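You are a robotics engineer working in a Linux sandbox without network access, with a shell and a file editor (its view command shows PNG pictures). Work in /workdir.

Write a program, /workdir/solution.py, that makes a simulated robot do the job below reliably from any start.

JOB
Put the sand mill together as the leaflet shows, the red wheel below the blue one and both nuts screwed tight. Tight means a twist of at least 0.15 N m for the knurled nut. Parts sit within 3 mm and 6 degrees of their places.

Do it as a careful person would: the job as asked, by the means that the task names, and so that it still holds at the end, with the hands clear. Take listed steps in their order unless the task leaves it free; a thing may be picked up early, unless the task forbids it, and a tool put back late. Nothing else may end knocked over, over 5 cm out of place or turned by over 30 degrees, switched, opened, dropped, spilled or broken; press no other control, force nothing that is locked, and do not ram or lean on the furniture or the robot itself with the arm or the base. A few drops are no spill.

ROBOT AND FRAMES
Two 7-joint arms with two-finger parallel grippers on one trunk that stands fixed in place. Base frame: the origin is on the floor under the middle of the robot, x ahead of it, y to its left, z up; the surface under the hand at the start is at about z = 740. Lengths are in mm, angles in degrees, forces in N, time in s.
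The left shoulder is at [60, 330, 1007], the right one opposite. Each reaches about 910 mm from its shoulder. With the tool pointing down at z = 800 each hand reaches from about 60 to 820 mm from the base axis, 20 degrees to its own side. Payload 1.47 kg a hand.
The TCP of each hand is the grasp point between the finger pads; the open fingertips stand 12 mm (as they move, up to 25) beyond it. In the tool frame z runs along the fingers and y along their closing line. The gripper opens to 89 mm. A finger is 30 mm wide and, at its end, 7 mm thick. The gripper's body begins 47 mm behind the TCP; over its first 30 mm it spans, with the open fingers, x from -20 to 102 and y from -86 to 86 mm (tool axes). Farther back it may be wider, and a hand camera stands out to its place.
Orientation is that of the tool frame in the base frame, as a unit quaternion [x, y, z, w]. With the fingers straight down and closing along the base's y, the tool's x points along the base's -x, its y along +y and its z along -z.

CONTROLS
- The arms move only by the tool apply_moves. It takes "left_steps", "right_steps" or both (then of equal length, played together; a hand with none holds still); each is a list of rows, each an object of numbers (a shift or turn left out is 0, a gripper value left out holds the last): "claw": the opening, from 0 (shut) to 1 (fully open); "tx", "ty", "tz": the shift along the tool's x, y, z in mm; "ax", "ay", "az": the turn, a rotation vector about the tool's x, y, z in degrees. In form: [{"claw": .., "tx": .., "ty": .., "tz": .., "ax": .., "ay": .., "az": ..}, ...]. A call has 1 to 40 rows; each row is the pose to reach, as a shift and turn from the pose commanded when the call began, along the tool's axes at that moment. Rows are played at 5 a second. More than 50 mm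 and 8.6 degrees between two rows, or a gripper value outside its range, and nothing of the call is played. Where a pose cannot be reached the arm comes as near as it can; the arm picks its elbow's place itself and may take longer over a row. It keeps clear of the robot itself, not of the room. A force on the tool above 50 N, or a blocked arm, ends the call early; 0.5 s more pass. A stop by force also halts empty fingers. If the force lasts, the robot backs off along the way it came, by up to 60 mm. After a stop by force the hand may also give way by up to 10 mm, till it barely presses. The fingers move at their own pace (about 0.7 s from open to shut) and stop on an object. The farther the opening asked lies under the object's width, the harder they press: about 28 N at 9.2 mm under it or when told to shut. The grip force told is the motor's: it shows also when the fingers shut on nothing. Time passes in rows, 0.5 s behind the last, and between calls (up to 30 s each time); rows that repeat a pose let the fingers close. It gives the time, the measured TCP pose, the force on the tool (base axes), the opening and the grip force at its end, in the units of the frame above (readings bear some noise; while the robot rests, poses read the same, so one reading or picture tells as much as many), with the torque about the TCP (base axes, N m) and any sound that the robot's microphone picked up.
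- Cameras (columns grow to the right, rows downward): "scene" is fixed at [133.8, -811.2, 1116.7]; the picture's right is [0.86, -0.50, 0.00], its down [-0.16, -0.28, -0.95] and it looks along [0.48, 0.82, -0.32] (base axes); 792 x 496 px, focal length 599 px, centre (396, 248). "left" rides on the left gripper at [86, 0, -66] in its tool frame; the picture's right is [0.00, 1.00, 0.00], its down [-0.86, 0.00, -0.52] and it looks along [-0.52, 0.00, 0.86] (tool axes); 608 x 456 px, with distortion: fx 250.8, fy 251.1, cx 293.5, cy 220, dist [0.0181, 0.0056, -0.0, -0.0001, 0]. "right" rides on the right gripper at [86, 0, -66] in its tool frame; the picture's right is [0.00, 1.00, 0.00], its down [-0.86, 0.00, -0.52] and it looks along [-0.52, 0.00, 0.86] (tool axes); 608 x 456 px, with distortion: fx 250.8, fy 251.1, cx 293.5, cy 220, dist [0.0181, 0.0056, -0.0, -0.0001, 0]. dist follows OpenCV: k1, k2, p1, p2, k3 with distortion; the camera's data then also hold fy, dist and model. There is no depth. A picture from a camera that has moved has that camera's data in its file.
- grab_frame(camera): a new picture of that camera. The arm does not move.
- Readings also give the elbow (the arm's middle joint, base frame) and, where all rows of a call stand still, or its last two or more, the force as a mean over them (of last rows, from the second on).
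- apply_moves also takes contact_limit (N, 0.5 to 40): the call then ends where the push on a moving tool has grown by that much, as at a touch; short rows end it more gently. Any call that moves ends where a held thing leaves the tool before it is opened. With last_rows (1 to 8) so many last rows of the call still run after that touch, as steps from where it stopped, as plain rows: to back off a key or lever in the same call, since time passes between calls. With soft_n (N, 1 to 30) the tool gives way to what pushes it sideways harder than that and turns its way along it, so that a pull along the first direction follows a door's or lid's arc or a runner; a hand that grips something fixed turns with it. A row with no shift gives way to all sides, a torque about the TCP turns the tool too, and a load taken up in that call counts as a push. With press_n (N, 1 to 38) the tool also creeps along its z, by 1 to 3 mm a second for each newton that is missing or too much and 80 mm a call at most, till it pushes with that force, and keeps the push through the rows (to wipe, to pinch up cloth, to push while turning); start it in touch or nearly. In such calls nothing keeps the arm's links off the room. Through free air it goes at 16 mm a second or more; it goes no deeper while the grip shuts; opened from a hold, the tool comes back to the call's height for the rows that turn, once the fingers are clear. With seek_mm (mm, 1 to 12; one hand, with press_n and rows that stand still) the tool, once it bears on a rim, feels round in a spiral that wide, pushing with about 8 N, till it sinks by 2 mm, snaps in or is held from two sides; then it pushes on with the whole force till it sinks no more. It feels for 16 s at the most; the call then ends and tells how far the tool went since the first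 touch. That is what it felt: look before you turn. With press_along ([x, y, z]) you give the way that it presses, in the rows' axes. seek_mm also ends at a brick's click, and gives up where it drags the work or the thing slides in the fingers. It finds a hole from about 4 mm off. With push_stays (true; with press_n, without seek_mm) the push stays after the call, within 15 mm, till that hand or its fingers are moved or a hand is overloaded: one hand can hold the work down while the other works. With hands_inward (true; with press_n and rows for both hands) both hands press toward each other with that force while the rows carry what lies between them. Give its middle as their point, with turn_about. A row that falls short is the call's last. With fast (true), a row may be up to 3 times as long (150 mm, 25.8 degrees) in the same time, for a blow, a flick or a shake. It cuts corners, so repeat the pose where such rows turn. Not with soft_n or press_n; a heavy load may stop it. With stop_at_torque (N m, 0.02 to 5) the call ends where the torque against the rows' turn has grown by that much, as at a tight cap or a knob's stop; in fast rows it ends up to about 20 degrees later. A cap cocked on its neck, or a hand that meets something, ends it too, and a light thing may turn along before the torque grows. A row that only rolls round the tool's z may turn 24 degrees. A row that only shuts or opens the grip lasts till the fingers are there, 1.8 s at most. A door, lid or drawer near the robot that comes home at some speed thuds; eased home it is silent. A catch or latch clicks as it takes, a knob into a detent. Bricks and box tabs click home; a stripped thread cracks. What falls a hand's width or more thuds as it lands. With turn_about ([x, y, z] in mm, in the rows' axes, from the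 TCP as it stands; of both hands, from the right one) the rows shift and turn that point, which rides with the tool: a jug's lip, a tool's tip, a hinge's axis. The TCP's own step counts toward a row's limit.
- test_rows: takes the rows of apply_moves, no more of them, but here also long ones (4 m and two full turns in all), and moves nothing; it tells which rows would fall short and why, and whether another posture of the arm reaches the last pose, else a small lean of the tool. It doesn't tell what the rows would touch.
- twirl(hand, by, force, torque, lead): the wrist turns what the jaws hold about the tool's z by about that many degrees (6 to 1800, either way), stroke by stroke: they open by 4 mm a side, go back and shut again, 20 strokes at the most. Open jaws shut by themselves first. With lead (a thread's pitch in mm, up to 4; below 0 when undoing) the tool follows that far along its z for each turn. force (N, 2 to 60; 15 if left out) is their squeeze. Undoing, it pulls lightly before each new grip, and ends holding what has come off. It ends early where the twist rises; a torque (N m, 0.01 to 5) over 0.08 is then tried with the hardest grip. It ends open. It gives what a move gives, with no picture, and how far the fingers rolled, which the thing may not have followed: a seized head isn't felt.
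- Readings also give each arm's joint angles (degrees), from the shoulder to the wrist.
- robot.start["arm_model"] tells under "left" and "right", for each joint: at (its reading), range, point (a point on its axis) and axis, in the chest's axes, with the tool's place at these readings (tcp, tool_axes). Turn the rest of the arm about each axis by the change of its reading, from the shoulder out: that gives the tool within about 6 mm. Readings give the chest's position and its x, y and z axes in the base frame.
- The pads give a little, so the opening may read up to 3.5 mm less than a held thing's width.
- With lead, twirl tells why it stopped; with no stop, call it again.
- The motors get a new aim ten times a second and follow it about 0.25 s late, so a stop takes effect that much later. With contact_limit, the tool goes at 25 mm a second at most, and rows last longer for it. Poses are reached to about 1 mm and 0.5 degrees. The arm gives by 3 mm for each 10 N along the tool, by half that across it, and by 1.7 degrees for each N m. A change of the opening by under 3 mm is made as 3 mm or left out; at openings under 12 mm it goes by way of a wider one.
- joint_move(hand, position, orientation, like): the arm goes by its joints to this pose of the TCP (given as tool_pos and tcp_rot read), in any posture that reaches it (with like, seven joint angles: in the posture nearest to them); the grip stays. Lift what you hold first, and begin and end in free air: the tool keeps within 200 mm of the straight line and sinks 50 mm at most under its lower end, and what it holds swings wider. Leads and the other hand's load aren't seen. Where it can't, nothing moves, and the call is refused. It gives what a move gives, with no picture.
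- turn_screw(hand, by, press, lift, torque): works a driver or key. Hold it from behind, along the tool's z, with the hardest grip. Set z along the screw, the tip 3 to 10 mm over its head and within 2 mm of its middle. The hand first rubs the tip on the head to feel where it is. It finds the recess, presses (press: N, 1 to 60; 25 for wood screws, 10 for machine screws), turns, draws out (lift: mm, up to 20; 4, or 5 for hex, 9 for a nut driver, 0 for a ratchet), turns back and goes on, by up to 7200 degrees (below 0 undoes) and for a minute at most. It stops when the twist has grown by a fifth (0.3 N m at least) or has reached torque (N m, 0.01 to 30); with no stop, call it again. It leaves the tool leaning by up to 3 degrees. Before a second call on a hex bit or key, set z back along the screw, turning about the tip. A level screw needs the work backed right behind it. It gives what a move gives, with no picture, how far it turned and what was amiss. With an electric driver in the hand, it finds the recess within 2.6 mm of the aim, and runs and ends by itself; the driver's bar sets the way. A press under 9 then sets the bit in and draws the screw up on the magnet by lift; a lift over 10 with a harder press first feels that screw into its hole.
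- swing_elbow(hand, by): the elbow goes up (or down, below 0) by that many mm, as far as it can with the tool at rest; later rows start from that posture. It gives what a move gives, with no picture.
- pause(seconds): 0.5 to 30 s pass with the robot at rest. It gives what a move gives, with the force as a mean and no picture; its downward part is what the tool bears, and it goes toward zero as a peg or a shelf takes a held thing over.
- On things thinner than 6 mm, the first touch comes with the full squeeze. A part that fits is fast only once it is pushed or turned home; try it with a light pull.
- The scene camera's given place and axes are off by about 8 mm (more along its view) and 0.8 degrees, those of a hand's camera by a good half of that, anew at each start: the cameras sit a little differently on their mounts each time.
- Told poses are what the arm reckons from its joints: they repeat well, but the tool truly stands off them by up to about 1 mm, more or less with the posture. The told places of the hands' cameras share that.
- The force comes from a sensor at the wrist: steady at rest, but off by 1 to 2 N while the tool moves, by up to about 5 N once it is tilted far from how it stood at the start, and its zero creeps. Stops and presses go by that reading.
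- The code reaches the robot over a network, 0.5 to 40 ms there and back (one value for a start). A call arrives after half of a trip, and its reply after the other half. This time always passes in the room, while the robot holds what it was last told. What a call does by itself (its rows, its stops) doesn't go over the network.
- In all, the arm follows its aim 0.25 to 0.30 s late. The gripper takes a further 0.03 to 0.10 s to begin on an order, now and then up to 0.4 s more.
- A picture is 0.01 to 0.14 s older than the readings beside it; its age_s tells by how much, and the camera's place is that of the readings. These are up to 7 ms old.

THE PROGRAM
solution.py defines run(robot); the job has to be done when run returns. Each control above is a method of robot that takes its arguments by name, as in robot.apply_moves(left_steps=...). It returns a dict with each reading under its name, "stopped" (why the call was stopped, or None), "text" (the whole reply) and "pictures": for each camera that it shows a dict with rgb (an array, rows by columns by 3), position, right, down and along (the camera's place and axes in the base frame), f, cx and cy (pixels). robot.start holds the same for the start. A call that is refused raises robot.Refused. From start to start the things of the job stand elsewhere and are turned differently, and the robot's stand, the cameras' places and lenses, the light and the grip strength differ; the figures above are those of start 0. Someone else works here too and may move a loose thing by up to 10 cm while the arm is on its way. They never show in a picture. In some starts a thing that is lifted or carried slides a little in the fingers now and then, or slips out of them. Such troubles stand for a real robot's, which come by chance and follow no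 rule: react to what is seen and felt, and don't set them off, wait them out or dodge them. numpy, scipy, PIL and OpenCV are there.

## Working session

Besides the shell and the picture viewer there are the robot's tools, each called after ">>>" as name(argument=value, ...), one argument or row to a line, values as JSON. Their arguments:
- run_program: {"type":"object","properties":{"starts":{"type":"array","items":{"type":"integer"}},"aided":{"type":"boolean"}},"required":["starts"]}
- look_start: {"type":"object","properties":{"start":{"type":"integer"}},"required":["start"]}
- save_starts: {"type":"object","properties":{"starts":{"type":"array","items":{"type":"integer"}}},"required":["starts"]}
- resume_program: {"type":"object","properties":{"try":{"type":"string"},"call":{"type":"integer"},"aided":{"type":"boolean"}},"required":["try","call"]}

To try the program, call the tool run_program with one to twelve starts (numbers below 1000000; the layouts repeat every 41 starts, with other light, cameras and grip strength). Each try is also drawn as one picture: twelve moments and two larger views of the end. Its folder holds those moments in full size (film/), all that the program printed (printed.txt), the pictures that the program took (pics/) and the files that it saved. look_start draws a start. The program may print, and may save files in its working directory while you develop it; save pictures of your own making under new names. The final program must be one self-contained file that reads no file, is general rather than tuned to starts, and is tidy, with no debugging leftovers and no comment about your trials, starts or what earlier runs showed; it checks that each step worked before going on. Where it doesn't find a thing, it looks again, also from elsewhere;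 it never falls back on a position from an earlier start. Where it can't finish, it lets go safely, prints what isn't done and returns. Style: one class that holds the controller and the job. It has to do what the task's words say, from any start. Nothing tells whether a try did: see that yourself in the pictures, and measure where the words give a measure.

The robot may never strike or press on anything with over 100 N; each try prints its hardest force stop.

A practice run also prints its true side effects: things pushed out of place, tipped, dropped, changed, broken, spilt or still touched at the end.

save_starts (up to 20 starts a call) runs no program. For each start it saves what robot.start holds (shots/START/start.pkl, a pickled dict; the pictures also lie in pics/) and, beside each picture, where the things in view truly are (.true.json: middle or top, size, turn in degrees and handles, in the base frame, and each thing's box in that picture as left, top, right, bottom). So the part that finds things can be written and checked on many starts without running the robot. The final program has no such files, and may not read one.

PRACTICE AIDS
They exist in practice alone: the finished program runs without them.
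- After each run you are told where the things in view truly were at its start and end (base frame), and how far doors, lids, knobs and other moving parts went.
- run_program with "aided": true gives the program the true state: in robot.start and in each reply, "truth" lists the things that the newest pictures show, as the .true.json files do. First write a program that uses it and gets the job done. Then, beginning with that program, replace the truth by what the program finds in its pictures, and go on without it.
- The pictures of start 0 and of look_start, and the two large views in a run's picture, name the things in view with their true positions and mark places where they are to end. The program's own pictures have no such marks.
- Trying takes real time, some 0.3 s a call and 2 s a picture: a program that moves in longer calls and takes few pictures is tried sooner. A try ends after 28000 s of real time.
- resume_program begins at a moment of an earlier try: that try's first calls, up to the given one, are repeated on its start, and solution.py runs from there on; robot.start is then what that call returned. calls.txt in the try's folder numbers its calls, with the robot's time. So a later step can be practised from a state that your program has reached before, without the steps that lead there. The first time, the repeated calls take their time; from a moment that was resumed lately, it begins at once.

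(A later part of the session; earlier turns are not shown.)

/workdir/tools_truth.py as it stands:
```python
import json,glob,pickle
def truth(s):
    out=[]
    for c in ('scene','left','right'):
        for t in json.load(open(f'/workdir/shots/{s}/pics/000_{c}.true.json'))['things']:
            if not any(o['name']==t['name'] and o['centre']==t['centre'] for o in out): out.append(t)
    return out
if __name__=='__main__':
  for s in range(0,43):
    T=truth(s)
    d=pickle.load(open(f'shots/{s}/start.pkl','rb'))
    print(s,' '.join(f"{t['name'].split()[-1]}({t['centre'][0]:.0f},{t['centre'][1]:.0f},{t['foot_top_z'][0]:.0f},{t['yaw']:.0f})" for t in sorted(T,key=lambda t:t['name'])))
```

```bash
cd /workdir; python3 -c "
import pickle,numpy as np
d=pickle.load(open(f'shots/0/start.pkl','rb')); print(list(d.keys()))
for s in range(0,43,1):
    d=pickle.load(open(f'shots/{s}/start.pkl','rb')); P=d['pictures']
    print(s,d['left_tool_pos'],d['right_tool_pos'],P['scene']['position'],P['scene']['f'],P['left']['f'],P['right']['f'],P['left']['cx'],P['left']['cy'],P['left']['dist'][:2],P['left']['rgb'].shape, d['chest position'])
" | cut -c1-220
```

```text
['stopped', 'text', 'time_s', 'left_tool_pos', 'left_tcp_rot', 'left_ft_force', 'left_ft_torque', 'left_grip_width', 'left_finger_force', 'left_joint angles', 'left_elbow', 'right_tool_pos', 'right_tcp_rot', 'right_ft_fo
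0 [436.9, 152.3, 1069.3] [562.9, -322.6, 1013.9] [ 133.8 -811.2 1116.7] 598.6 250.8 250.8 293.5 220.0 [0.0181 0.0056] (456, 608, 3) [-0.1, 0.0, 1007.0]
1 [397.8, 237.0, 1098.7] [381.5, -89.4, 1061.6] [ 185.3 -761.3 1240. ] 570.6 250.8 250.8 293.5 220.0 [0.0181 0.0056] (456, 608, 3) [-0.1, 0.1, 1007.0]
2 [441.7, 138.1, 1023.2] [527.6, -268.5, 998.2] [-120.2  884.  1367.5] 681.4 250.8 250.8 293.5 220.0 [0.0181 0.0056] (456, 608, 3) [0.0, -0.0, 1007.2]
3 [394.7, 240.4, 1099.1] [432.0, -166.6, 1050.7] [ 327.8  908.7 1180.9] 681.4 250.8 250.8 293.5 220.0 [0.0181 0.0056] (456, 608, 3) [-0.1, -0.0, 1007.0]
4 [410.4, 213.6, 1070.8] [445.9, -124.0, 1060.0] [ 162.6  930.5 1249.7] 681.4 250.8 250.8 293.5 220.0 [0.0181 0.0056] (456, 608, 3) [0.1, -0.0, 1007.0]
5 [415.8, 203.0, 1055.6] [369.4, -130.2, 1085.0] [ 379.8 1165.1 1425. ] 681.4 250.8 250.8 293.5 220.0 [0.0181 0.0056] (456, 608, 3) [-0.1, 0.2, 1006.9]
6 [404.0, 226.1, 1039.2] [424.0, -185.5, 1032.7] [-142.8 1054.5 1286.2] 681.4 250.8 250.8 293.5 220.0 [0.0181 0.0056] (456, 608, 3) [-0.2, -0.1, 1007.2]
7 [425.7, 181.9, 1083.1] [421.5, -191.0, 1026.3] [ 169.8  787.2 1216.5] 660.1 250.8 250.8 293.5 220.0 [0.0181 0.0056] (456, 608, 3) [-0.1, -0.0, 1007.1]
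8 [434.4, 160.5, 994.0] [421.0, -192.4, 1054.3] [  20.5 -718.3 1064.5] 649.0 250.8 250.8 293.5 220.0 [0.0181 0.0056] (456, 608, 3) [-0.0, 0.1, 1007.0]
9 [389.3, 250.5, 1091.0] [446.9, -120.6, 1014.6] [ 107.4  695.5 1226.6] 666.1 250.8 250.8 293.5 220.0 [0.0181 0.0056] (456, 608, 3) [-0.1, -0.1, 1007.1]
10 [349.1, 177.9, 1098.8] [435.3, -159.0, 1049.1] [  51.3  820.2 1116.4] 636.8 250.8 250.8 293.5 220.0 [0.0181 0.0056] (456, 608, 3) [0.0, 0.2, 1007.0]
11 [429.6, 171.8, 1069.5] [367.2, -136.4, 1086.4] [ -32.9 -756.9 1153.1] 681.4 250.8 250.8 293.5 220.0 [0.0181 0.0056] (456, 608, 3) [-0.1, 0.1, 1006.9]
12 [445.3, 673.4, 992.7] [423.2, -187.8, 1061.1] [ -63.5  860.3 1247.9] 681.4 250.8 250.8 293.5 220.0 [0.0181 0.0056] (456, 608, 3) [-0.1, -0.0, 1006.9]
13 [437.6, 150.6, 1030.5] [440.0, -142.8, 1059.5] [ 291.6  836.7 1097.1] 668.2 250.8 250.8 293.5 220.0 [0.0181 0.0056] (456, 608, 3) [-0.0, -0.0, 1007.0]
14 [350.3, 605.8, 1077.6] [418.0, -199.5, 1073.9] [ 263.7 -850.4 1111.2] 644.0 250.8 250.8 293.5 220.0 [0.0181 0.0056] (456, 608, 3) [0.0, 0.1, 1007.1]
15 [390.5, 30.9, 1098.6] [421.8, -251.4, 1043.9] [  84.5  724.3 1181. ] 681.4 250.8 250.8 293.5 220.0 [0.0181 0.0056] (456, 608, 3) [-0.0, -0.1, 1007.0]
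16 [388.7, 559.5, 1096.9] [414.4, -205.6, 1058.2] [ -52.8 -807.1 1070.7] 681.4 250.8 250.8 293.5 220.0 [0.0181 0.0056] (456, 608, 3) [0.1, -0.0, 1007.0]
17 [390.2, 35.7, 1098.6] [449.9, -428.4, 1002.1] [  82.3  654.  1211.8] 681.4 250.8 250.8 293.5 220.0 [0.0181 0.0056] (456, 608, 3) [-0.1, 0.0, 1006.8]
18 [471.4, 642.6, 991.8] [355.3, -166.1, 1093.9] [   73.4 -1096.6  1331.8] 681.4 250.8 250.8 293.5 220.0 [0.0181 0.0056] (456, 608, 3) [0.1, 0.0, 1007.0]
19 [429.8, 171.5, 1013.6] [445.3, -123.3, 1030.9] [ 203.7 -744.  1084.4] 681.4 250.8 250.8 293.5 220.0 [0.0181 0.0056] (456, 608, 3) [0.0, 0.0, 1007.1]
20 [402.2, 229.3, 1083.6] [449.0, -111.1, 1036.2] [  53.4  776.5 1247.2] 602.6 250.8 250.8 293.5 220.0 [0.0181 0.0056] (456, 608, 3) [-0.2, 0.2, 1007.1]
21 [404.1, 227.7, 1098.1] [384.8, -74.5, 1065.2] [ 230.5 -704.2 1263.8] 642.6 250.8 250.8 293.5 220.0 [0.0181 0.0056] (456, 608, 3) [0.1, 0.0, 1007.1]
22 [446.8, 120.1, 1034.9] [385.5, -255.9, 1092.3] [ 309.8  646.6 1155.3] 626.7 250.8 250.8 293.5 220.0 [0.0181 0.0056] (456, 608, 3) [0.1, -0.0, 1006.9]
23 [378.9, 96.9, 1074.9] [457.6, -273.1, 1000.3] [ 478.5  730.4 1209.7] 638.9 250.8 250.8 293.5 220.0 [0.0181 0.0056] (456, 608, 3) [0.1, 0.0, 1007.1]
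24 [384.7, 74.0, 1077.5] [378.5, -335.3, 1087.2] [ 160.   667.7 1186.5] 681.4 250.8 250.8 293.5 220.0 [0.0181 0.0056] (456, 608, 3) [0.1, 0.0, 1007.0]
25 [395.5, 548.7, 1096.9] [374.2, -272.3, 1096.9] [   15.7 -1247.4  1133.3] 681.4 250.8 250.8 293.5 220.0 [0.0181 0.0056] (456, 608, 3) [-0.1, 0.1, 1007.0]
26 [499.3, 94.4, 1024.1] [407.5, -219.7, 1036.8] [ 234.8  718.5 1296.5] 582.9 250.8 250.8 293.5 220.0 [0.0181 0.0056] (456, 608, 3) [0.0, 0.1, 1006.9]
27 [415.4, 203.7, 1043.3] [367.6, -135.3, 1088.0] [  23.  -995.1 1426. ] 681.4 250.8 250.8 293.5 220.0 [0.0181 0.0056] (456, 608, 3) [-0.2, 0.0, 1007.1]
28 [411.2, 211.9, 1038.8] [438.9, -225.0, 1030.7] [ 401.1  865.3 1080.6] 681.4 250.8 250.8 293.5 220.0 [0.0181 0.0056] (456, 608, 3) [0.2, -0.0, 1007.1]
29 [390.4, 248.6, 1080.1] [440.0, -143.1, 1042.8] [ 421.   906.3 1112.6] 681.4 250.8 250.8 293.5 220.0 [0.0181 0.0056] (456, 608, 3) [-0.0, 0.1, 1006.9]
30 [466.0, 166.8, 1040.3] [429.7, -172.1, 1069.6] [ -171.2 -1003.8  1331.8] 681.4 250.8 250.8 293.5 220.0 [0.0181 0.0056] (456, 608, 3) [-0.2, -0.1, 1006.8]
31 [420.8, 193.7, 1025.8] [444.4, -129.9, 1059.3] [ 135.2  718.8 1132.5] 681.4 250.8 250.8 293.5 220.0 [0.0181 0.0056] (456, 608, 3) [-0.0, -0.1, 1007.1]
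32 [424.6, 184.3, 1034.4] [421.0, -192.8, 1017.0] [ 321.7  927.1 1243.4] 629.3 250.8 250.8 293.5 220.0 [0.0181 0.0056] (456, 608, 3) [-0.1, -0.1, 1007.0]
33 [424.3, 185.0, 1069.8] [487.1, -219.1, 999.4] [  79.9  996.7 1392. ] 681.4 250.8 250.8 293.5 220.0 [0.0181 0.0056] (456, 608, 3) [0.2, 0.0, 1007.0]
34 [444.6, 674.3, 1002.0] [371.2, -125.0, 1090.8] [-226.5 -993.  1303.8] 681.4 250.8 250.8 293.5 220.0 [0.0181 0.0056] (456, 608, 3) [-0.2, 0.0, 1007.0]
35 [376.2, 110.2, 1066.3] [409.4, -215.8, 1098.7] [ 305.8  773.2 1124.4] 652.4 250.8 250.8 293.5 220.0 [0.0181 0.0056] (456, 608, 3) [-0.0, -0.1, 1007.0]
36 [455.5, 85.2, 988.3] [364.9, -285.0, 1098.9] [-135.3 -753.1 1066.8] 681.4 250.8 250.8 293.5 220.0 [0.0181 0.0056] (456, 608, 3) [0.0, -0.0, 1007.1]
37 [408.9, 216.9, 1093.0] [452.0, -665.7, 1004.2] [ -119.1 -1264.9  1281.8] 681.4 250.8 250.8 293.5 220.0 [0.0181 0.0056] (456, 608, 3) [0.2, -0.1, 1007.0]
38 [426.0, 181.5, 1006.2] [405.8, -221.8, 1090.9] [ 266.2  757.9 1147.6] 681.4 250.8 250.8 293.5 220.0 [0.0181 0.0056] (456, 608, 3) [0.0, 0.0, 1007.1]
39 [451.1, 102.9, 1024.8] [543.6, -285.8, 1014.2] [ 124.  -777.5 1156.3] 595.6 250.8 250.8 293.5 220.0 [0.0181 0.0056] (456, 608, 3) [-0.2, 0.1, 1007.1]
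40 [474.7, 247.0, 990.9] [449.7, -110.8, 1031.5] [ -18.6  677.3 1078.8] 681.4 250.8 250.8 293.5 220.0 [0.0181 0.0056] (456, 608, 3) [0.2, -0.1, 1006.9]
41 [452.9, 94.7, 1000.4] [443.4, -282.1, 993.2] [  -23.7 -1131.7  1113.7] 681.4 250.8 250.8 293.5 220.0 [0.0181 0.0056] (456, 608, 3) [-0.1, -0.1, 1007.0]
42 [419.5, 196.8, 1081.9] [450.8, -104.6, 1022.6] [   1.5 -612.6 1290.6] 609.9 250.8 250.8 293.5 220.0 [0.0181 0.0056] (456, 608, 3) [-0.0, 0.0, 1006.9]
```

View /workdir/runs/004_start3/pics/000_right.png

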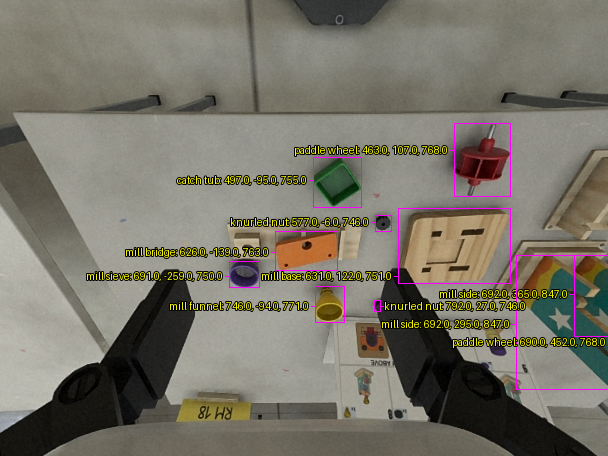

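```bash
cd /workdir; mkdir -p dev; cat > dev/base0.py <<'E'
import numpy as np, cv2, pickle, time
from scipy.spatial.transform import Rotation as Rot
DOWN=np.diag([-1.,1.,-1.])
def Rz(a): return Rot.from_euler('z',a,degrees=True).as_matrix()
def Ry(a): return Rot.from_euler('y',a,degrees=True).as_matrix()
def Rx(a): return Rot.from_euler('x',a,degrees=True).as_matrix()
class B:
    def __init__(s,robot):
        s.r=robot; s.st=robot.start; s.n=0; s.shots=[]
    def pose(s,h):
        return np.array(s.st[h+'_tool_pos'],float), Rot.from_quat(s.st[h+'_tcp_rot']).as_matrix()
    def go(s,h,p,R=None,claw=None,step=40,**kw):
        p0,R0=s.pose(h)
        if R is None: R=R0
        d=R0.T@(np.array(p,float)-p0); rv=Rot.from_matrix(R0.T@R).as_rotvec(degrees=True)
        n=int(max(1,np.ceil(np.linalg.norm(d)/step),np.ceil(np.linalg.norm(rv)/8)))
        rows=[]
        for i in range(1,n+1):
            t=i/n
            row=dict(zip(('tx','ty','tz','ax','ay','az'),map(float,list(d*t)+list(rv*t))))
            if claw is not None: row['claw']=claw
            rows.append(row)
        s.st=s.r.apply_moves(**{h+'_steps':rows},**kw)
        p1,R1=s.pose(h)
        print('go',h,np.round(p,1),'->',p1,'err',np.round(np.linalg.norm(p1-p),1),round(np.degrees(Rot.from_matrix(R1.T@R).magnitude()),2),s.st['stopped'],s.st[h+'_joint angles'],s.st[h+'_ft_force'],s.st[h+'_grip_width'],'t',s.st['time_s'])
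        return s.st
    def shot(s,c,tag=''):
        r=s.r.grab_frame(camera=c)
        s.shots.append(dict(tag=tag,cam=c,pic=r['pictures'][c],rd={k:v for k,v in r.items() if k!='pictures'}))
        return r
    def save(s): pickle.dump(s.shots,open('shots.pkl','wb'))
E
cat > dev/x1.py <<'E'
def run(robot):
    b=B(robot)
    r=b.go('left',[430,400,1080],DOWN)
    print(r['text']); print(list(r.keys())); print(r['pictures'].keys())
    # leaflet
    n=np.array([-0.82,0,0.57]); up=np.array([0.57,0,0.82])
    c=np.array([783,24,873.])
    R=Ry(-38)@DOWN
    b.go('right',[600,-50,1050],R)
    for v in (105,10,-85):
        for u in (-150,-50,50,150):
            cam=c+up*v+np.array([0,u,0])+n*140
            p=cam-R@np.array([86,0,-66])
            b.go('right',p,R)
            r=b.shot('right')
    print(r['text']); print(r.keys())
    b.save()
E
cat dev/base0.py dev/x1.py > solution.py
python3 -c "
exec(open('/workdir/dev/base0.py').read())
R=Ry(-38)@DOWN; print(R, R@np.array([-0.52,0,0.86]),R@np.array([86,0,-66]))
n=np.array([-0.82,0,0.57]);print(n@(R@(np.array([0,0,12])-np.array([86,0,-66]))))"
```

```text
[[-0.78801075  0.          0.61566148]
 [ 0.          1.          0.        ]
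 [-0.61566148  0.         -0.78801075]] [ 0.93923446  0.         -0.35754528] [-108.40258218    0.           -0.93817714]
-99.80345889106623
```

```bash
cd /workdir; sed -i 's/n\*140/n*155/; s/(-150,-50,50,150)/(-150,-50,50,130)/' dev/x1.py; cat dev/base0.py dev/x1.py > solution.py
```

```text
(no output)
```

>>> run_program(
  starts=[4],
  aided=true,
)

```text
start 4: the program ran to its end; ended at 23 s after 26 calls; force stops 0; side effects: none; picture: runs/005_start4/film.png
truly, at the start (base frame, mm): mill base middle [496.0, 91.0, 751.0], turned -59.0 degrees; catch tub middle [366.0, -78.0, 755.0], turned 63.0 degrees; mill side middle [542.0, 365.0, 847.0], turned -90.0 degrees; mill side middle [542.0, 295.0, 847.0], turned -90.0 degrees; paddle wheel middle [311.0, 225.0, 768.0], turned -140.0 degrees; paddle wheel middle [412.0, 448.0, 768.0], turned -142.0 degrees; mill bridge middle [470.0, -110.0, 763.0], turned -87.0 degrees; mill funnel middle [595.0, -91.0, 771.0], turned 80.0 degrees; mill sieve middle [314.0, 95.0, 750.0], turned 24.0 degrees; knurled nut middle [641.0, 71.0, 746.0], turned -24.0 degrees; knurled nut middle [540.0, -297.0, 746.0], turned 157.0 degrees; leaflet middle [783.0, 24.0, 873.0], turned -89.0 degrees
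truly, at the end (base frame, mm): mill base middle [496.0, 91.0, 751.0], turned -59.0 degrees; catch tub middle [366.0, -78.0, 755.0], turned 63.0 degrees; mill side middle [542.0, 365.0, 847.0], turned -90.0 degrees; mill side middle [542.0, 295.0, 847.0], turned -90.0 degrees; paddle wheel middle [311.0, 225.0, 768.0], turned -140.0 degrees; paddle wheel middle [412.0, 448.0, 768.0], turned -142.0 degrees; mill bridge middle [470.0, -110.0, 763.0], turned -87.0 degrees; mill funnel middle [595.0, -91.0, 771.0], turned 80.0 degrees; mill sieve middle [314.0, 95.0, 750.0], turned 24.0 degrees; knurled nut middle [641.0, 71.0, 746.0], turned -24.0 degrees; knurled nut middle [540.0, -297.0, 746.0], turned 157.0 degrees; leaflet middle [783.0, 24.0, 873.0], turned -89.0 degrees
1007.0]
chest axes: [[1.0, 0.0, 0.0], [0.0, 1.0, 0.0001], [0.0, -0.0001, 1.0]]
['stopped', 'text', 'time_s', 'left_tool_pos', 'left_tcp_rot', 'left_ft_force', 'left_ft_torque', 'left_grip_width', 'left_finger_force', 'left_joint angles', 'left_elbow', 'right_tool_pos', 'right_tcp_rot', 'right_ft_force', 'right_ft_torque', 'right_grip_width', 'right_finger_force', 'right_joint angles', 'right_elbow', "left joints allow a turn about the tool's z of", 'chest position', 'chest axes', 'truth', 'pictures']
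dict_keys([])
go right [ 600  -50 1050] -> [ 600.2  -49.9 1050.7] err 0.7 0.27 None [43.6, 4.2, -12.2, 111.4, -32.3, 35.6, -126.4] [-0.6, 0.2, 0.6] 88.8 t 3.1
go right [ 824.2 -126.  1048.4] -> [ 824.1 -124.4 1047.6] err 1.8 0.14 None [22.4, 41.7, -8.9, 60.1, -7.1, 42.4, -158.7] [-0.3, 0.8, 0.3] 88.8 t 5.0
go right [ 824.2  -26.  1048.4] -> [ 823.6  -27.  1048.7] err 1.2 0.13 None [27.5, 61.7, -9.3, 24.5, -8.4, 59.4, -152.4] [0.0, 0.4, 0.7] 88.8 t 7.0
go right [ 824.2   74.  1048.4] -> [ 823.6  -27.  1048.8] err 101.0 0.21 None [27.5, 61.7, -9.3, 24.5, -8.4, 59.4, -152.4] [0.0, 0.2, 0.8] 88.8 t 7.9
go right [ 824.2  154.  1048.4] -> [ 822.6  -24.9 1048.7] err 178.9 0.21 None [27.6, 62.2, -9.4, 23.5, -8.4, 59.9, -152.3] [-0.1, 0.2, 0.8] 88.8 t 9.1
go right [ 770.  -126.   970.5] -> [ 769.8 -124.4  969.5] err 1.9 0.26 None [18.0, 31.6, -0.8, 88.3, -24.1, 25.2, -144.1] [0.3, -0.3, 0.5] 88.8 t 11.4
go right [770.  -26.  970.5] -> [770.6 -28.2 970.5] err 2.3 0.13 None [26.8, 39.9, -1.6, 73.9, -26.8, 34.3, -136.1] [-0.1, 0.3, 0.2] 88.8 t 13.6
go right [770.   74.  970.5] -> [769.6  74.9 969.5] err 1.4 0.14 None [34.5, 56.4, -1.0, 45.3, -26.3, 48.8, -133.5] [-0.7, 0.8, 0.3] 88.8 t 14.9
go right [770.  154.  970.5] -> [768.1  98.9 971.2] err 55.1 0.13 None [36.6, 71.0, -1.1, 18.9, -23.7, 60.3, -137.2] [0.0, 0.4, 0.8] 88.8 t 15.9
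go right [ 715.9 -126.   892.6] -> [ 717.1 -125.1  891.5] err 1.9 0.13 None [21.7, 29.3, -5.6, 104.1, -39.0, 13.0, -126.6] [0.1, 0.3, 0.7] 88.8 t 18.9
go right [715.9 -26.  892.6] -> [714.5 -25.3 892.8] err 1.5 0.51 None [29.7, 35.5, -4.2, 92.9, -38.9, 21.5, -120.3] [0.1, 1.0, 0.4] 88.8 t 20.2
go right [715.9  74.  892.6] -> [716.9  72.6 892.6] err 1.7 0.25 None [36.5, 46.6, -2.1, 73.5, -37.0, 33.5, -117.9] [-0.1, 0.2, 0.9] 88.8 t 21.4
go right [715.9 154.  892.6] -> [716.3 154.1 893.8] err 1.3 0.18 None [41.5, 61.9, -0.1, 46.4, -33.8, 46.8, -120.4] [0.0, 0.4, 0.5] 88.8 t 23.4
taken
dict_keys(['stopped', 'text', 'taken', 'truth', 'pictures'])
```

```bash
cd /workdir; ls runs/005_start4 runs/005_start4/pics | head -60; head -40 runs/005_start4/printed.txt | cut -c1-250; cat > dev/mont.py <<'E'
import sys
from PIL import Image
def mont(files,out,cols=2,scale=1.0,rot=0,crop=None):
    ims=[Image.open(f).convert('RGB') if isinstance(f,str) else Image.fromarray(f) for f in files]
    if crop: ims=[i.crop(crop) for i in ims]
    if rot: ims=[i.rotate(rot,expand=True) for i in ims]
    ims=[i.resize((int(i.width*scale),int(i.height*scale)),Image.LANCZOS) for i in ims]
    w=max(i.width for i in ims);h=max(i.height for i in ims)
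    o=Image.new('RGB',(w*cols,h*((len(ims)+cols-1)//cols)))
    for k,m in enumerate(ims): o.paste(m,((k%cols)*w,(k//cols)*h))
    o.save(out,quality=92)
E
python3 -c "
import sys; sys.path.insert(0,'dev')
from mont import mont; import pickle
S=pickle.load(open('runs/005_start4/shots.pkl','rb'))
mont([S[i]['pic']['rgb'] for i in (6,4,11,9)],'v/a.jpg',2,1.4,180,(0,0,608,400))"
```

```text
runs/005_start4:
calls.txt
film
film.png
pics
printed.txt
shots.pkl
solution.py

runs/005_start4/pics:
000_left.json
000_left.png
000_right.json
000_right.png
000_scene.json
000_scene.png
004_right.json
004_right.png
007_right.json
007_right.png
009_right.json
009_right.png
011_right.json
011_right.png
014_right.json
014_right.png
016_right.json
016_right.png
018_right.json
018_right.png
020_right.json
020_right.png
023_right.json
023_right.png
025_right.json
025_right.png
027_right.json
027_right.png
029_right.json
029_right.png
go left [ 430  400 1080] -> [ 430.2  400.3 1080.2] err 0.4 0.26 None [72.8, -49.1, -53.6, 115.2, -37.7, 97.1, -154.5] [-0.1, -0.1, 0.3] 88.8 t 1.6
time_s: 1.6
left_tool_pos: [430.2, 400.3, 1080.2]
left_tcp_rot: [0.0, 1.0, -0.002, 0.001]
left_ft_force: [-0.1, -0.1, 0.3]
left_ft_torque: [0.01, -0.01, 0.0]
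left_grip_width: 88.8
left_finger_force: 0.1
left_joint angles: [72.8, -49.1, -53.6, 115.2, -37.7, 97.1, -154.5]
left_elbow: [41.0, 534.0, 1223.0]
right_tool_pos: [445.9, -124.1, 1060.0]
right_tcp_rot: [0.0, 1.0, 0.0, 0.0]
right_ft_force: [-0.1, 0.2, 0.1]
right_ft_torque: [-0.03, -0.02, 0.0]
right_grip_width: 88.8
right_finger_force: 0.1
right_joint angles: [45.0, -8.5, -15.5, 110.6, -2.3, 77.6, -149.9]
right_elbow: [74.9, -335.1, 1303.9]
left joints allow a turn about the tool's z of: [50.0, -360.0]
chest position: [0.1, -0.1, 1007.0]
chest axes: [[1.0, 0.0, 0.0], [0.0, 1.0, 0.0001], [0.0, -0.0001, 1.0]]
['stopped', 'text', 'time_s', 'left_tool_pos', 'left_tcp_rot', 'left_ft_force', 'left_ft_torque', 'left_grip_width', 'left_finger_force', 'left_joint angles', 'left_elbow', 'right_tool_pos', 'right_tcp_rot', 'right_ft_force', 'right_ft_torque', 'righ
dict_keys([])
go right [ 600  -50 1050] -> [ 600.2  -49.9 1050.7] err 0.7 0.27 None [43.6, 4.2, -12.2, 111.4, -32.3, 35.6, -126.4] [-0.6, 0.2, 0.6] 88.8 t 3.1
go right [ 824.2 -126.  1048.4] -> [ 824.1 -124.4 1047.6] err 1.8 0.14 None [22.4, 41.7, -8.9, 60.1, -7.1, 42.4, -158.7] [-0.3, 0.8, 0.3] 88.8 t 5.0
go right [ 824.2  -26.  1048.4] -> [ 823.6  -27.  1048.7] err 1.2 0.13 None [27.5, 61.7, -9.3, 24.5, -8.4, 59.4, -152.4] [0.0, 0.4, 0.7] 88.8 t 7.0
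go right [ 824.2   74.  1048.4] -> [ 823.6  -27.  1048.8] err 101.0 0.21 None [27.5, 61.7, -9.3, 24.5, -8.4, 59.4, -152.4] [0.0, 0.2, 0.8] 88.8 t 7.9
go right [ 824.2  154.  1048.4] -> [ 822.6  -24.9 1048.7] err 178.9 0.21 None [27.6, 62.2, -9.4, 23.5, -8.4, 59.9, -152.3] [-0.1, 0.2, 0.8] 88.8 t 9.1
go right [ 770.  -126.   970.5] -> [ 769.8 -124.4  969.5] err 1.9 0.26 None [18.0, 31.6, -0.8, 88.3, -24.1, 25.2, -144.1] [0.3, -0.3, 0.5] 88.8 t 11.4
go right [770.  -26.  970.5] -> [770.6 -28.2 970.5] err 2.3 0.13 None [26.8, 39.9, -1.6, 73.9, -26.8, 34.3, -136.1] [-0.1, 0.3, 0.2] 88.8 t 13.6
go right [770.   74.  970.5] -> [769.6  74.9 969.5] err 1.4 0.14 None [34.5, 56.4, -1.0, 45.3, -26.3, 48.8, -133.5] [-0.7, 0.8, 0.3] 88.8 t 14.9
go right [770.  154.  970.5] -> [768.1  98.9 971.2] err 55.1 0.13 None [36.6, 71.0, -1.1, 18.9, -23.7, 60.3, -137.2] [0.0, 0.4, 0.8] 88.8 t 15.9
go right [ 715.9 -126.   892.6] -> [ 717.1 -125.1  891.5] err 1.9 0.13 None [21.7, 29.3, -5.6, 104.1, -39.0, 13.0, -126.6] [0.1, 0.3, 0.7] 88.8 t 18.9
go right [715.9 -26.  892.6] -> [714.5 -25.3 892.8] err 1.5 0.51 None [29.7, 35.5, -4.2, 92.9, -38.9, 21.5, -120.3] [0.1, 1.0, 0.4] 88.8 t 20.2
go right [715.9  74.  892.6] -> [716.9  72.6 892.6] err 1.7 0.25 None [36.5, 46.6, -2.1, 73.5, -37.0, 33.5, -117.9] [-0.1, 0.2, 0.9] 88.8 t 21.4
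go right [715.9 154.  892.6] -> [716.3 154.1 893.8] err 1.3 0.18 None [41.5, 61.9, -0.1, 46.4, -33.8, 46.8, -120.4] [0.0, 0.4, 0.5] 88.8 t 23.4
taken
dict_keys(['stopped', 'text', 'taken', 'truth', 'pictures'])
```

View /workdir/v/a.jpg

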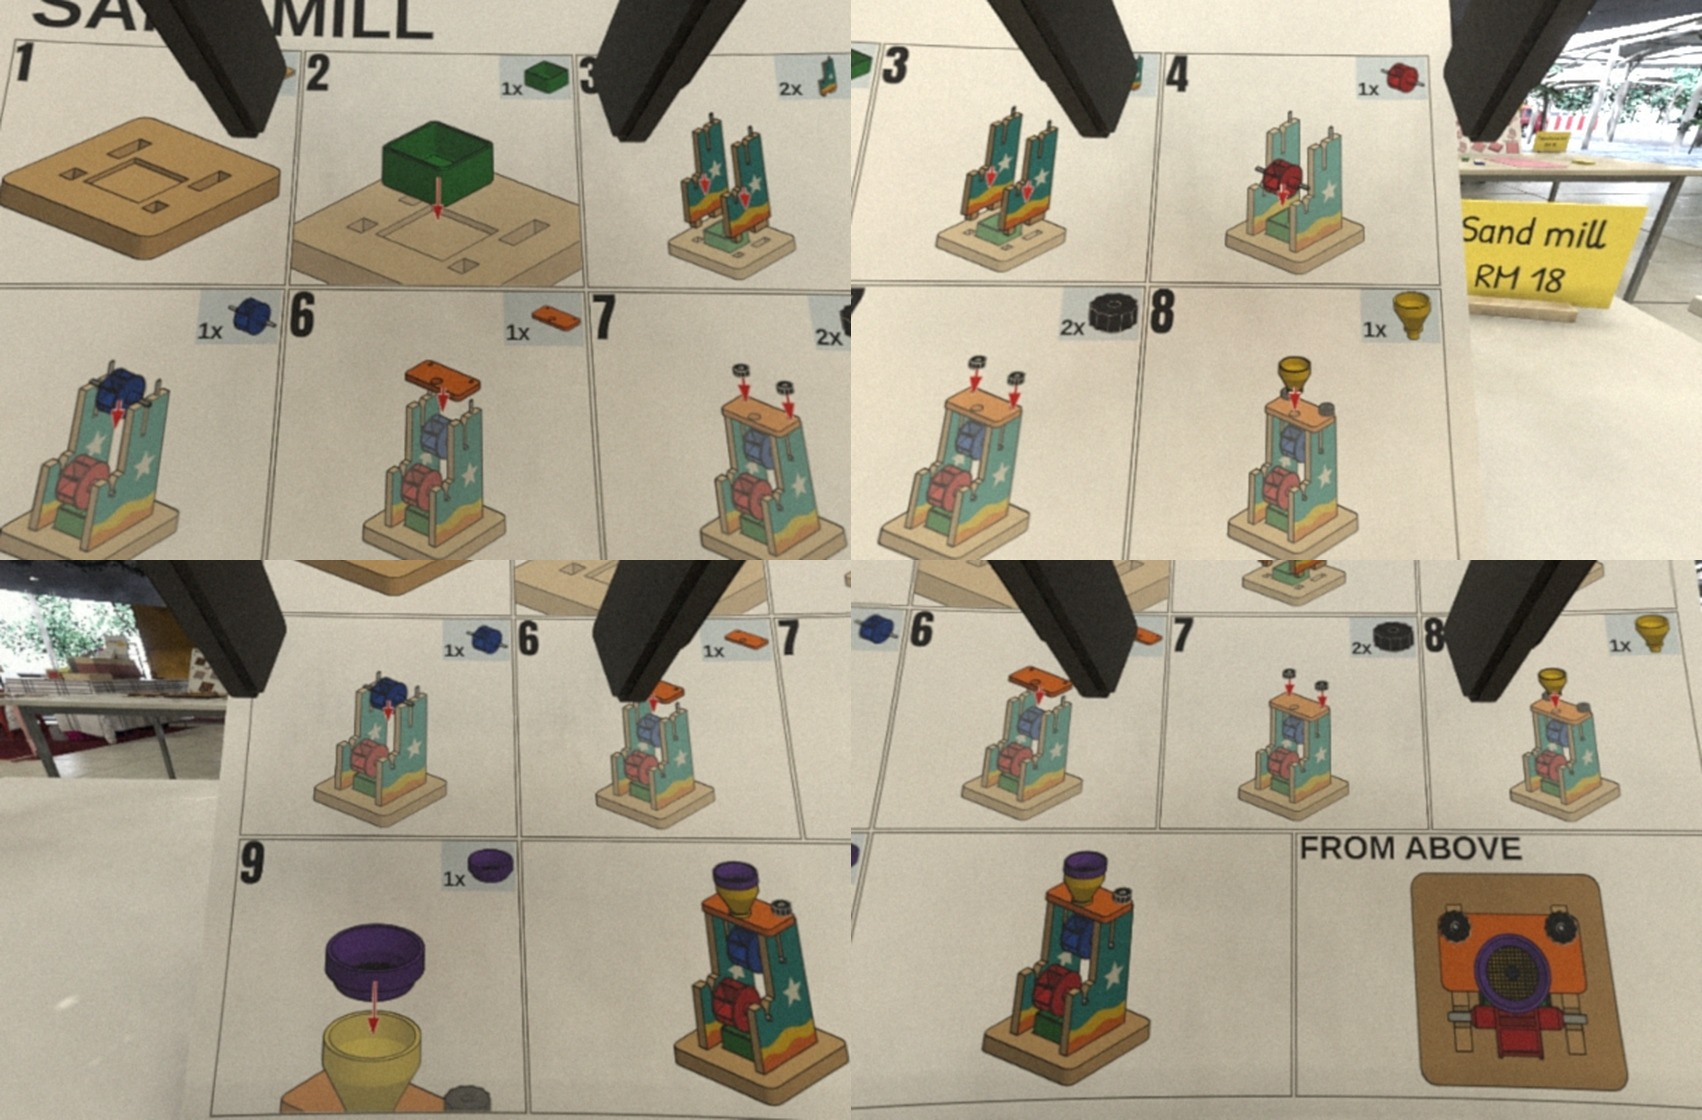

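```bash
cd /workdir
cat >> dev/base0.py <<'E'
CAM=np.array([86,0,-66.])
def view(b,h,target,dist,yaw=0,pitch=0,up=12,tag=''):
    """camera looks at target, 'up' degrees above picture centre; pitch>0 leans tool tip away from camera side"""
    R=Rz(yaw)@Ry(-pitch)@DOWN
    a=np.radians(31.2-up); d=R@np.array([-np.sin(a),0,np.cos(a)])
    p=np.array(target,float)-d*dist-R@CAM
    return p,R
def turn_to(b,h,p,yaw,pitch=0,claw=None):
    """moves with explicit yaw path"""
    y0,p0=getattr(b,'yp',{}).get(h,(0,0)); b.yp=getattr(b,'yp',{}); b.yp[h]=(yaw,pitch)
    P0=b.pose(h)[0]; n=int(max(1,np.ceil(abs(yaw-y0)/120)))
    for i in range(1,n+1):
        t=i/n
        b.go(h,P0+(np.array(p)-P0)*t,Rz(y0+(yaw-y0)*t)@Ry(-(p0+(pitch-p0)*t))@DOWN,claw=claw)
def look(b,h,target,dist,yaw=0,pitch=0,up=12,tag=''):
    p,R=view(b,h,target,dist,yaw,pitch,up)
    turn_to(b,h,p,yaw,pitch); b.r.pause(seconds=0.5); b.shot(h,tag)
E
cat > dev/x2.py <<'E'
def run(robot):
    b=B(robot)
    base=[496,91,762]
    b.go('left',[430,450,1080],DOWN)
    # calibration views right
    for yaw,pitch,dist in ((0,0,200),(0,-15,170),(45,0,200),(90,0,200),(135,0,200),(180,0,200),(180,-15,230),(90,25,200),(45,30,200),(0,30,200),(0,-15,140)):
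        look(b,'right',base,dist,yaw,pitch,tag='base')
    b.go('right',[450,-50,950],DOWN); b.yp['right']=(0,0)
    for name,c,zs in (('tub',[366,-78,755],135),('bridge',[470,-110,765],135),('funnel',[595,-91,775],160),('nut',[540,-297,746],120)):
        for yaw,pitch in ((0,-15),(0,25),(80,25),(80,0)):
            look(b,'right',c,zs+(25 if pitch>0 else 0)+(30 if name=='bridge' and pitch>0 else 0),yaw,pitch,tag=name)
        b.go('right',b.pose('right')[0]+[0,0,80])
    turn_to(b,'right',[400,-350,1000],0)
    b.save()
E
cat dev/base0.py dev/x2.py > solution.py
```

```text
(no output)
```

>>> run_program(
  starts=[4],
)

```text
start 4: the program ran to its end; ended at 85 s after 88 calls; force stops 0; side effects: none; picture: runs/006_start4/film.png
truly, at the start (base frame, mm): mill base middle [496.0, 91.0, 751.0], turned -59.0 degrees; catch tub middle [366.0, -78.0, 755.0], turned 63.0 degrees; mill side middle [542.0, 365.0, 847.0], turned -90.0 degrees; mill side middle [542.0, 295.0, 847.0], turned -90.0 degrees; paddle wheel middle [311.0, 225.0, 768.0], turned -140.0 degrees; paddle wheel middle [412.0, 448.0, 768.0], turned -142.0 degrees; mill bridge middle [470.0, -110.0, 763.0], turned -87.0 degrees; mill funnel middle [595.0, -91.0, 771.0], turned 80.0 degrees; mill sieve middle [314.0, 95.0, 750.0], turned 24.0 degrees; knurled nut middle [641.0, 71.0, 746.0], turned -24.0 degrees; knurled nut middle [540.0, -297.0, 746.0], turned 157.0 degrees; leaflet middle [783.0, 24.0, 873.0], turned -89.0 degrees
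truly, at the end (base frame, mm): mill base middle [496.0, 91.0, 751.0], turned -59.0 degrees; catch tub middle [366.0, -78.0, 755.0], turned 63.0 degrees; mill side middle [542.0, 365.0, 847.0], turned -90.0 degrees; mill side middle [542.0, 295.0, 847.0], turned -90.0 degrees; paddle wheel middle [311.0, 225.0, 768.0], turned -140.0 degrees; paddle wheel middle [412.0, 448.0, 768.0], turned -142.0 degrees; mill bridge middle [470.0, -110.0, 763.0], turned -87.0 degrees; mill funnel middle [595.0, -91.0, 771.0], turned 80.0 degrees; mill sieve middle [314.0, 95.0, 750.0], turned 24.0 degrees; knurled nut middle [641.0, 71.0, 746.0], turned -24.0 degrees; knurled nut middle [540.0, -297.0, 746.0], turned 157.0 degrees
5.8, -73.3, 99.7, -167.2] [-0.4, -0.5, -0.3] 88.8 t 43.7
go right [ 526.1 -110.   813.6] -> [ 526.8 -109.9  813.9] err 0.8 0.17 None [-33.2, 82.0, 91.1, 95.4, -68.5, 97.4, -116.9] [-0.5, -0.6, 0.3] 88.8 t 46.5
go right [ 443.4 -110.   877.7] -> [ 442.3 -109.9  877.4] err 1.1 0.24 None [-55.3, 73.3, 104.2, 142.9, -94.0, 84.7, -89.0] [-0.2, 0.3, 0.4] 88.8 t 49.3
go right [ 465.4 -136.2  877.7] -> [ 462.1 -132.1  877.9] err 5.3 13.48 None [-67.4, 98.1, 103.1, 138.8, -87.4, 80.0, -175.5] [-0.2, 0.5, 0.4] 88.8 t 52.7
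go right [477.2 -69.  826.5] -> [ 464.5 -120.5  870. ] err 68.6 23.42 None [-60.8, 100.8, 104.7, 135.4, -89.3, 87.4, -175.4] [-0.4, 0.0, 0.6] 88.8 t 54.7
go right [ 464.5 -120.5  950. ] -> [ 464.1 -121.2  949.8] err 0.8 0.17 None [-56.7, 94.9, 115.9, 130.3, -79.2, 92.3, -174.0] [-0.1, 0.3, 0.6] 88.8 t 56.7
go right [649.3 -91.  848.6] -> [649.8 -91.7 848.4] err 0.9 0.18 None [-6.1, 80.9, 90.4, 46.7, -73.4, 107.6, -136.9] [0.0, -0.5, 0.4] 88.8 t 60.1
go right [571.9 -91.  884.2] -> [572.1 -89.5 883.9] err 1.5 0.4 None [-41.8, 76.0, 97.0, 118.2, -98.7, 84.5, -101.5] [-0.1, 0.3, 0.5] 88.8 t 63.5
go right [ 591.  -113.8  884.2] -> [ 586.5 -107.6  884.1] err 7.6 20.73 None [-50.9, 93.3, 101.8, 114.8, -90.2, 77.0, -175.6] [-0.1, 0.3, 0.4] 88.8 t 66.9
go right [600.8 -58.1 860.1] -> [ 585.9 -106.5  884.1] err 56.0 32.23 None [-50.5, 93.0, 101.8, 114.4, -89.7, 77.3, -175.4] [-0.4, 0.4, 0.5] 88.8 t 68.7
go right [ 585.9 -106.5  964.1] -> [ 585.7 -106.2  964.2] err 0.4 0.16 None [-47.2, 88.7, 111.0, 109.6, -83.3, 84.6, -175.4] [0.0, 0.5, 0.9] 88.8 t 70.9
go right [ 597.2 -297.   779.7] -> [ 597.8 -298.1  780.3] err 1.4 0.41 None [-47.9, 87.1, 91.0, 88.2, -77.2, 102.2, -138.2] [-0.2, -0.6, 0.3] 88.8 t 73.2
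go right [ 544.7 -297.   826.5] -> [ 544.  -296.3  826.6] err 1.0 0.45 None [-81.0, 88.3, 94.2, 138.9, -107.5, 78.5, -120.5] [-0.5, 0.5, 0.6] 88.8 t 75.9
go right [ 540.8 -292.3  826.5] -> [ 543.9 -296.2  825.6] err 5.0 36.87 None [-85.6, 96.4, 93.8, 133.4, -94.1, 72.3, -175.5] [-0.2, 0.6, 0.3] 88.8 t 78.7
go right [ 548.1 -251.2  793.3] -> [ 543.6 -295.   825.7] err 54.7 44.33 None [-85.8, 89.9, 91.7, 133.4, -91.0, 66.3, -175.0] [-0.2, 0.2, 0.6] 88.8 t 80.5
go right [ 543.6 -295.   905.7] -> [ 543.9 -295.   906.5] err 0.9 0.5 None [-84.0, 87.8, 104.0, 130.8, -81.3, 74.5, -175.5] [-0.2, 0.5, 1.0] 88.8 t 82.7
go right [ 400. -350. 1000.] -> [ 399.8 -349.7 1000.4] err 0.5 0.43 None [-96.3, 69.6, 125.7, 131.7, -50.8, 100.0, -134.1] [0.0, 0.1, 0.7] 88.8 t 84.7
```

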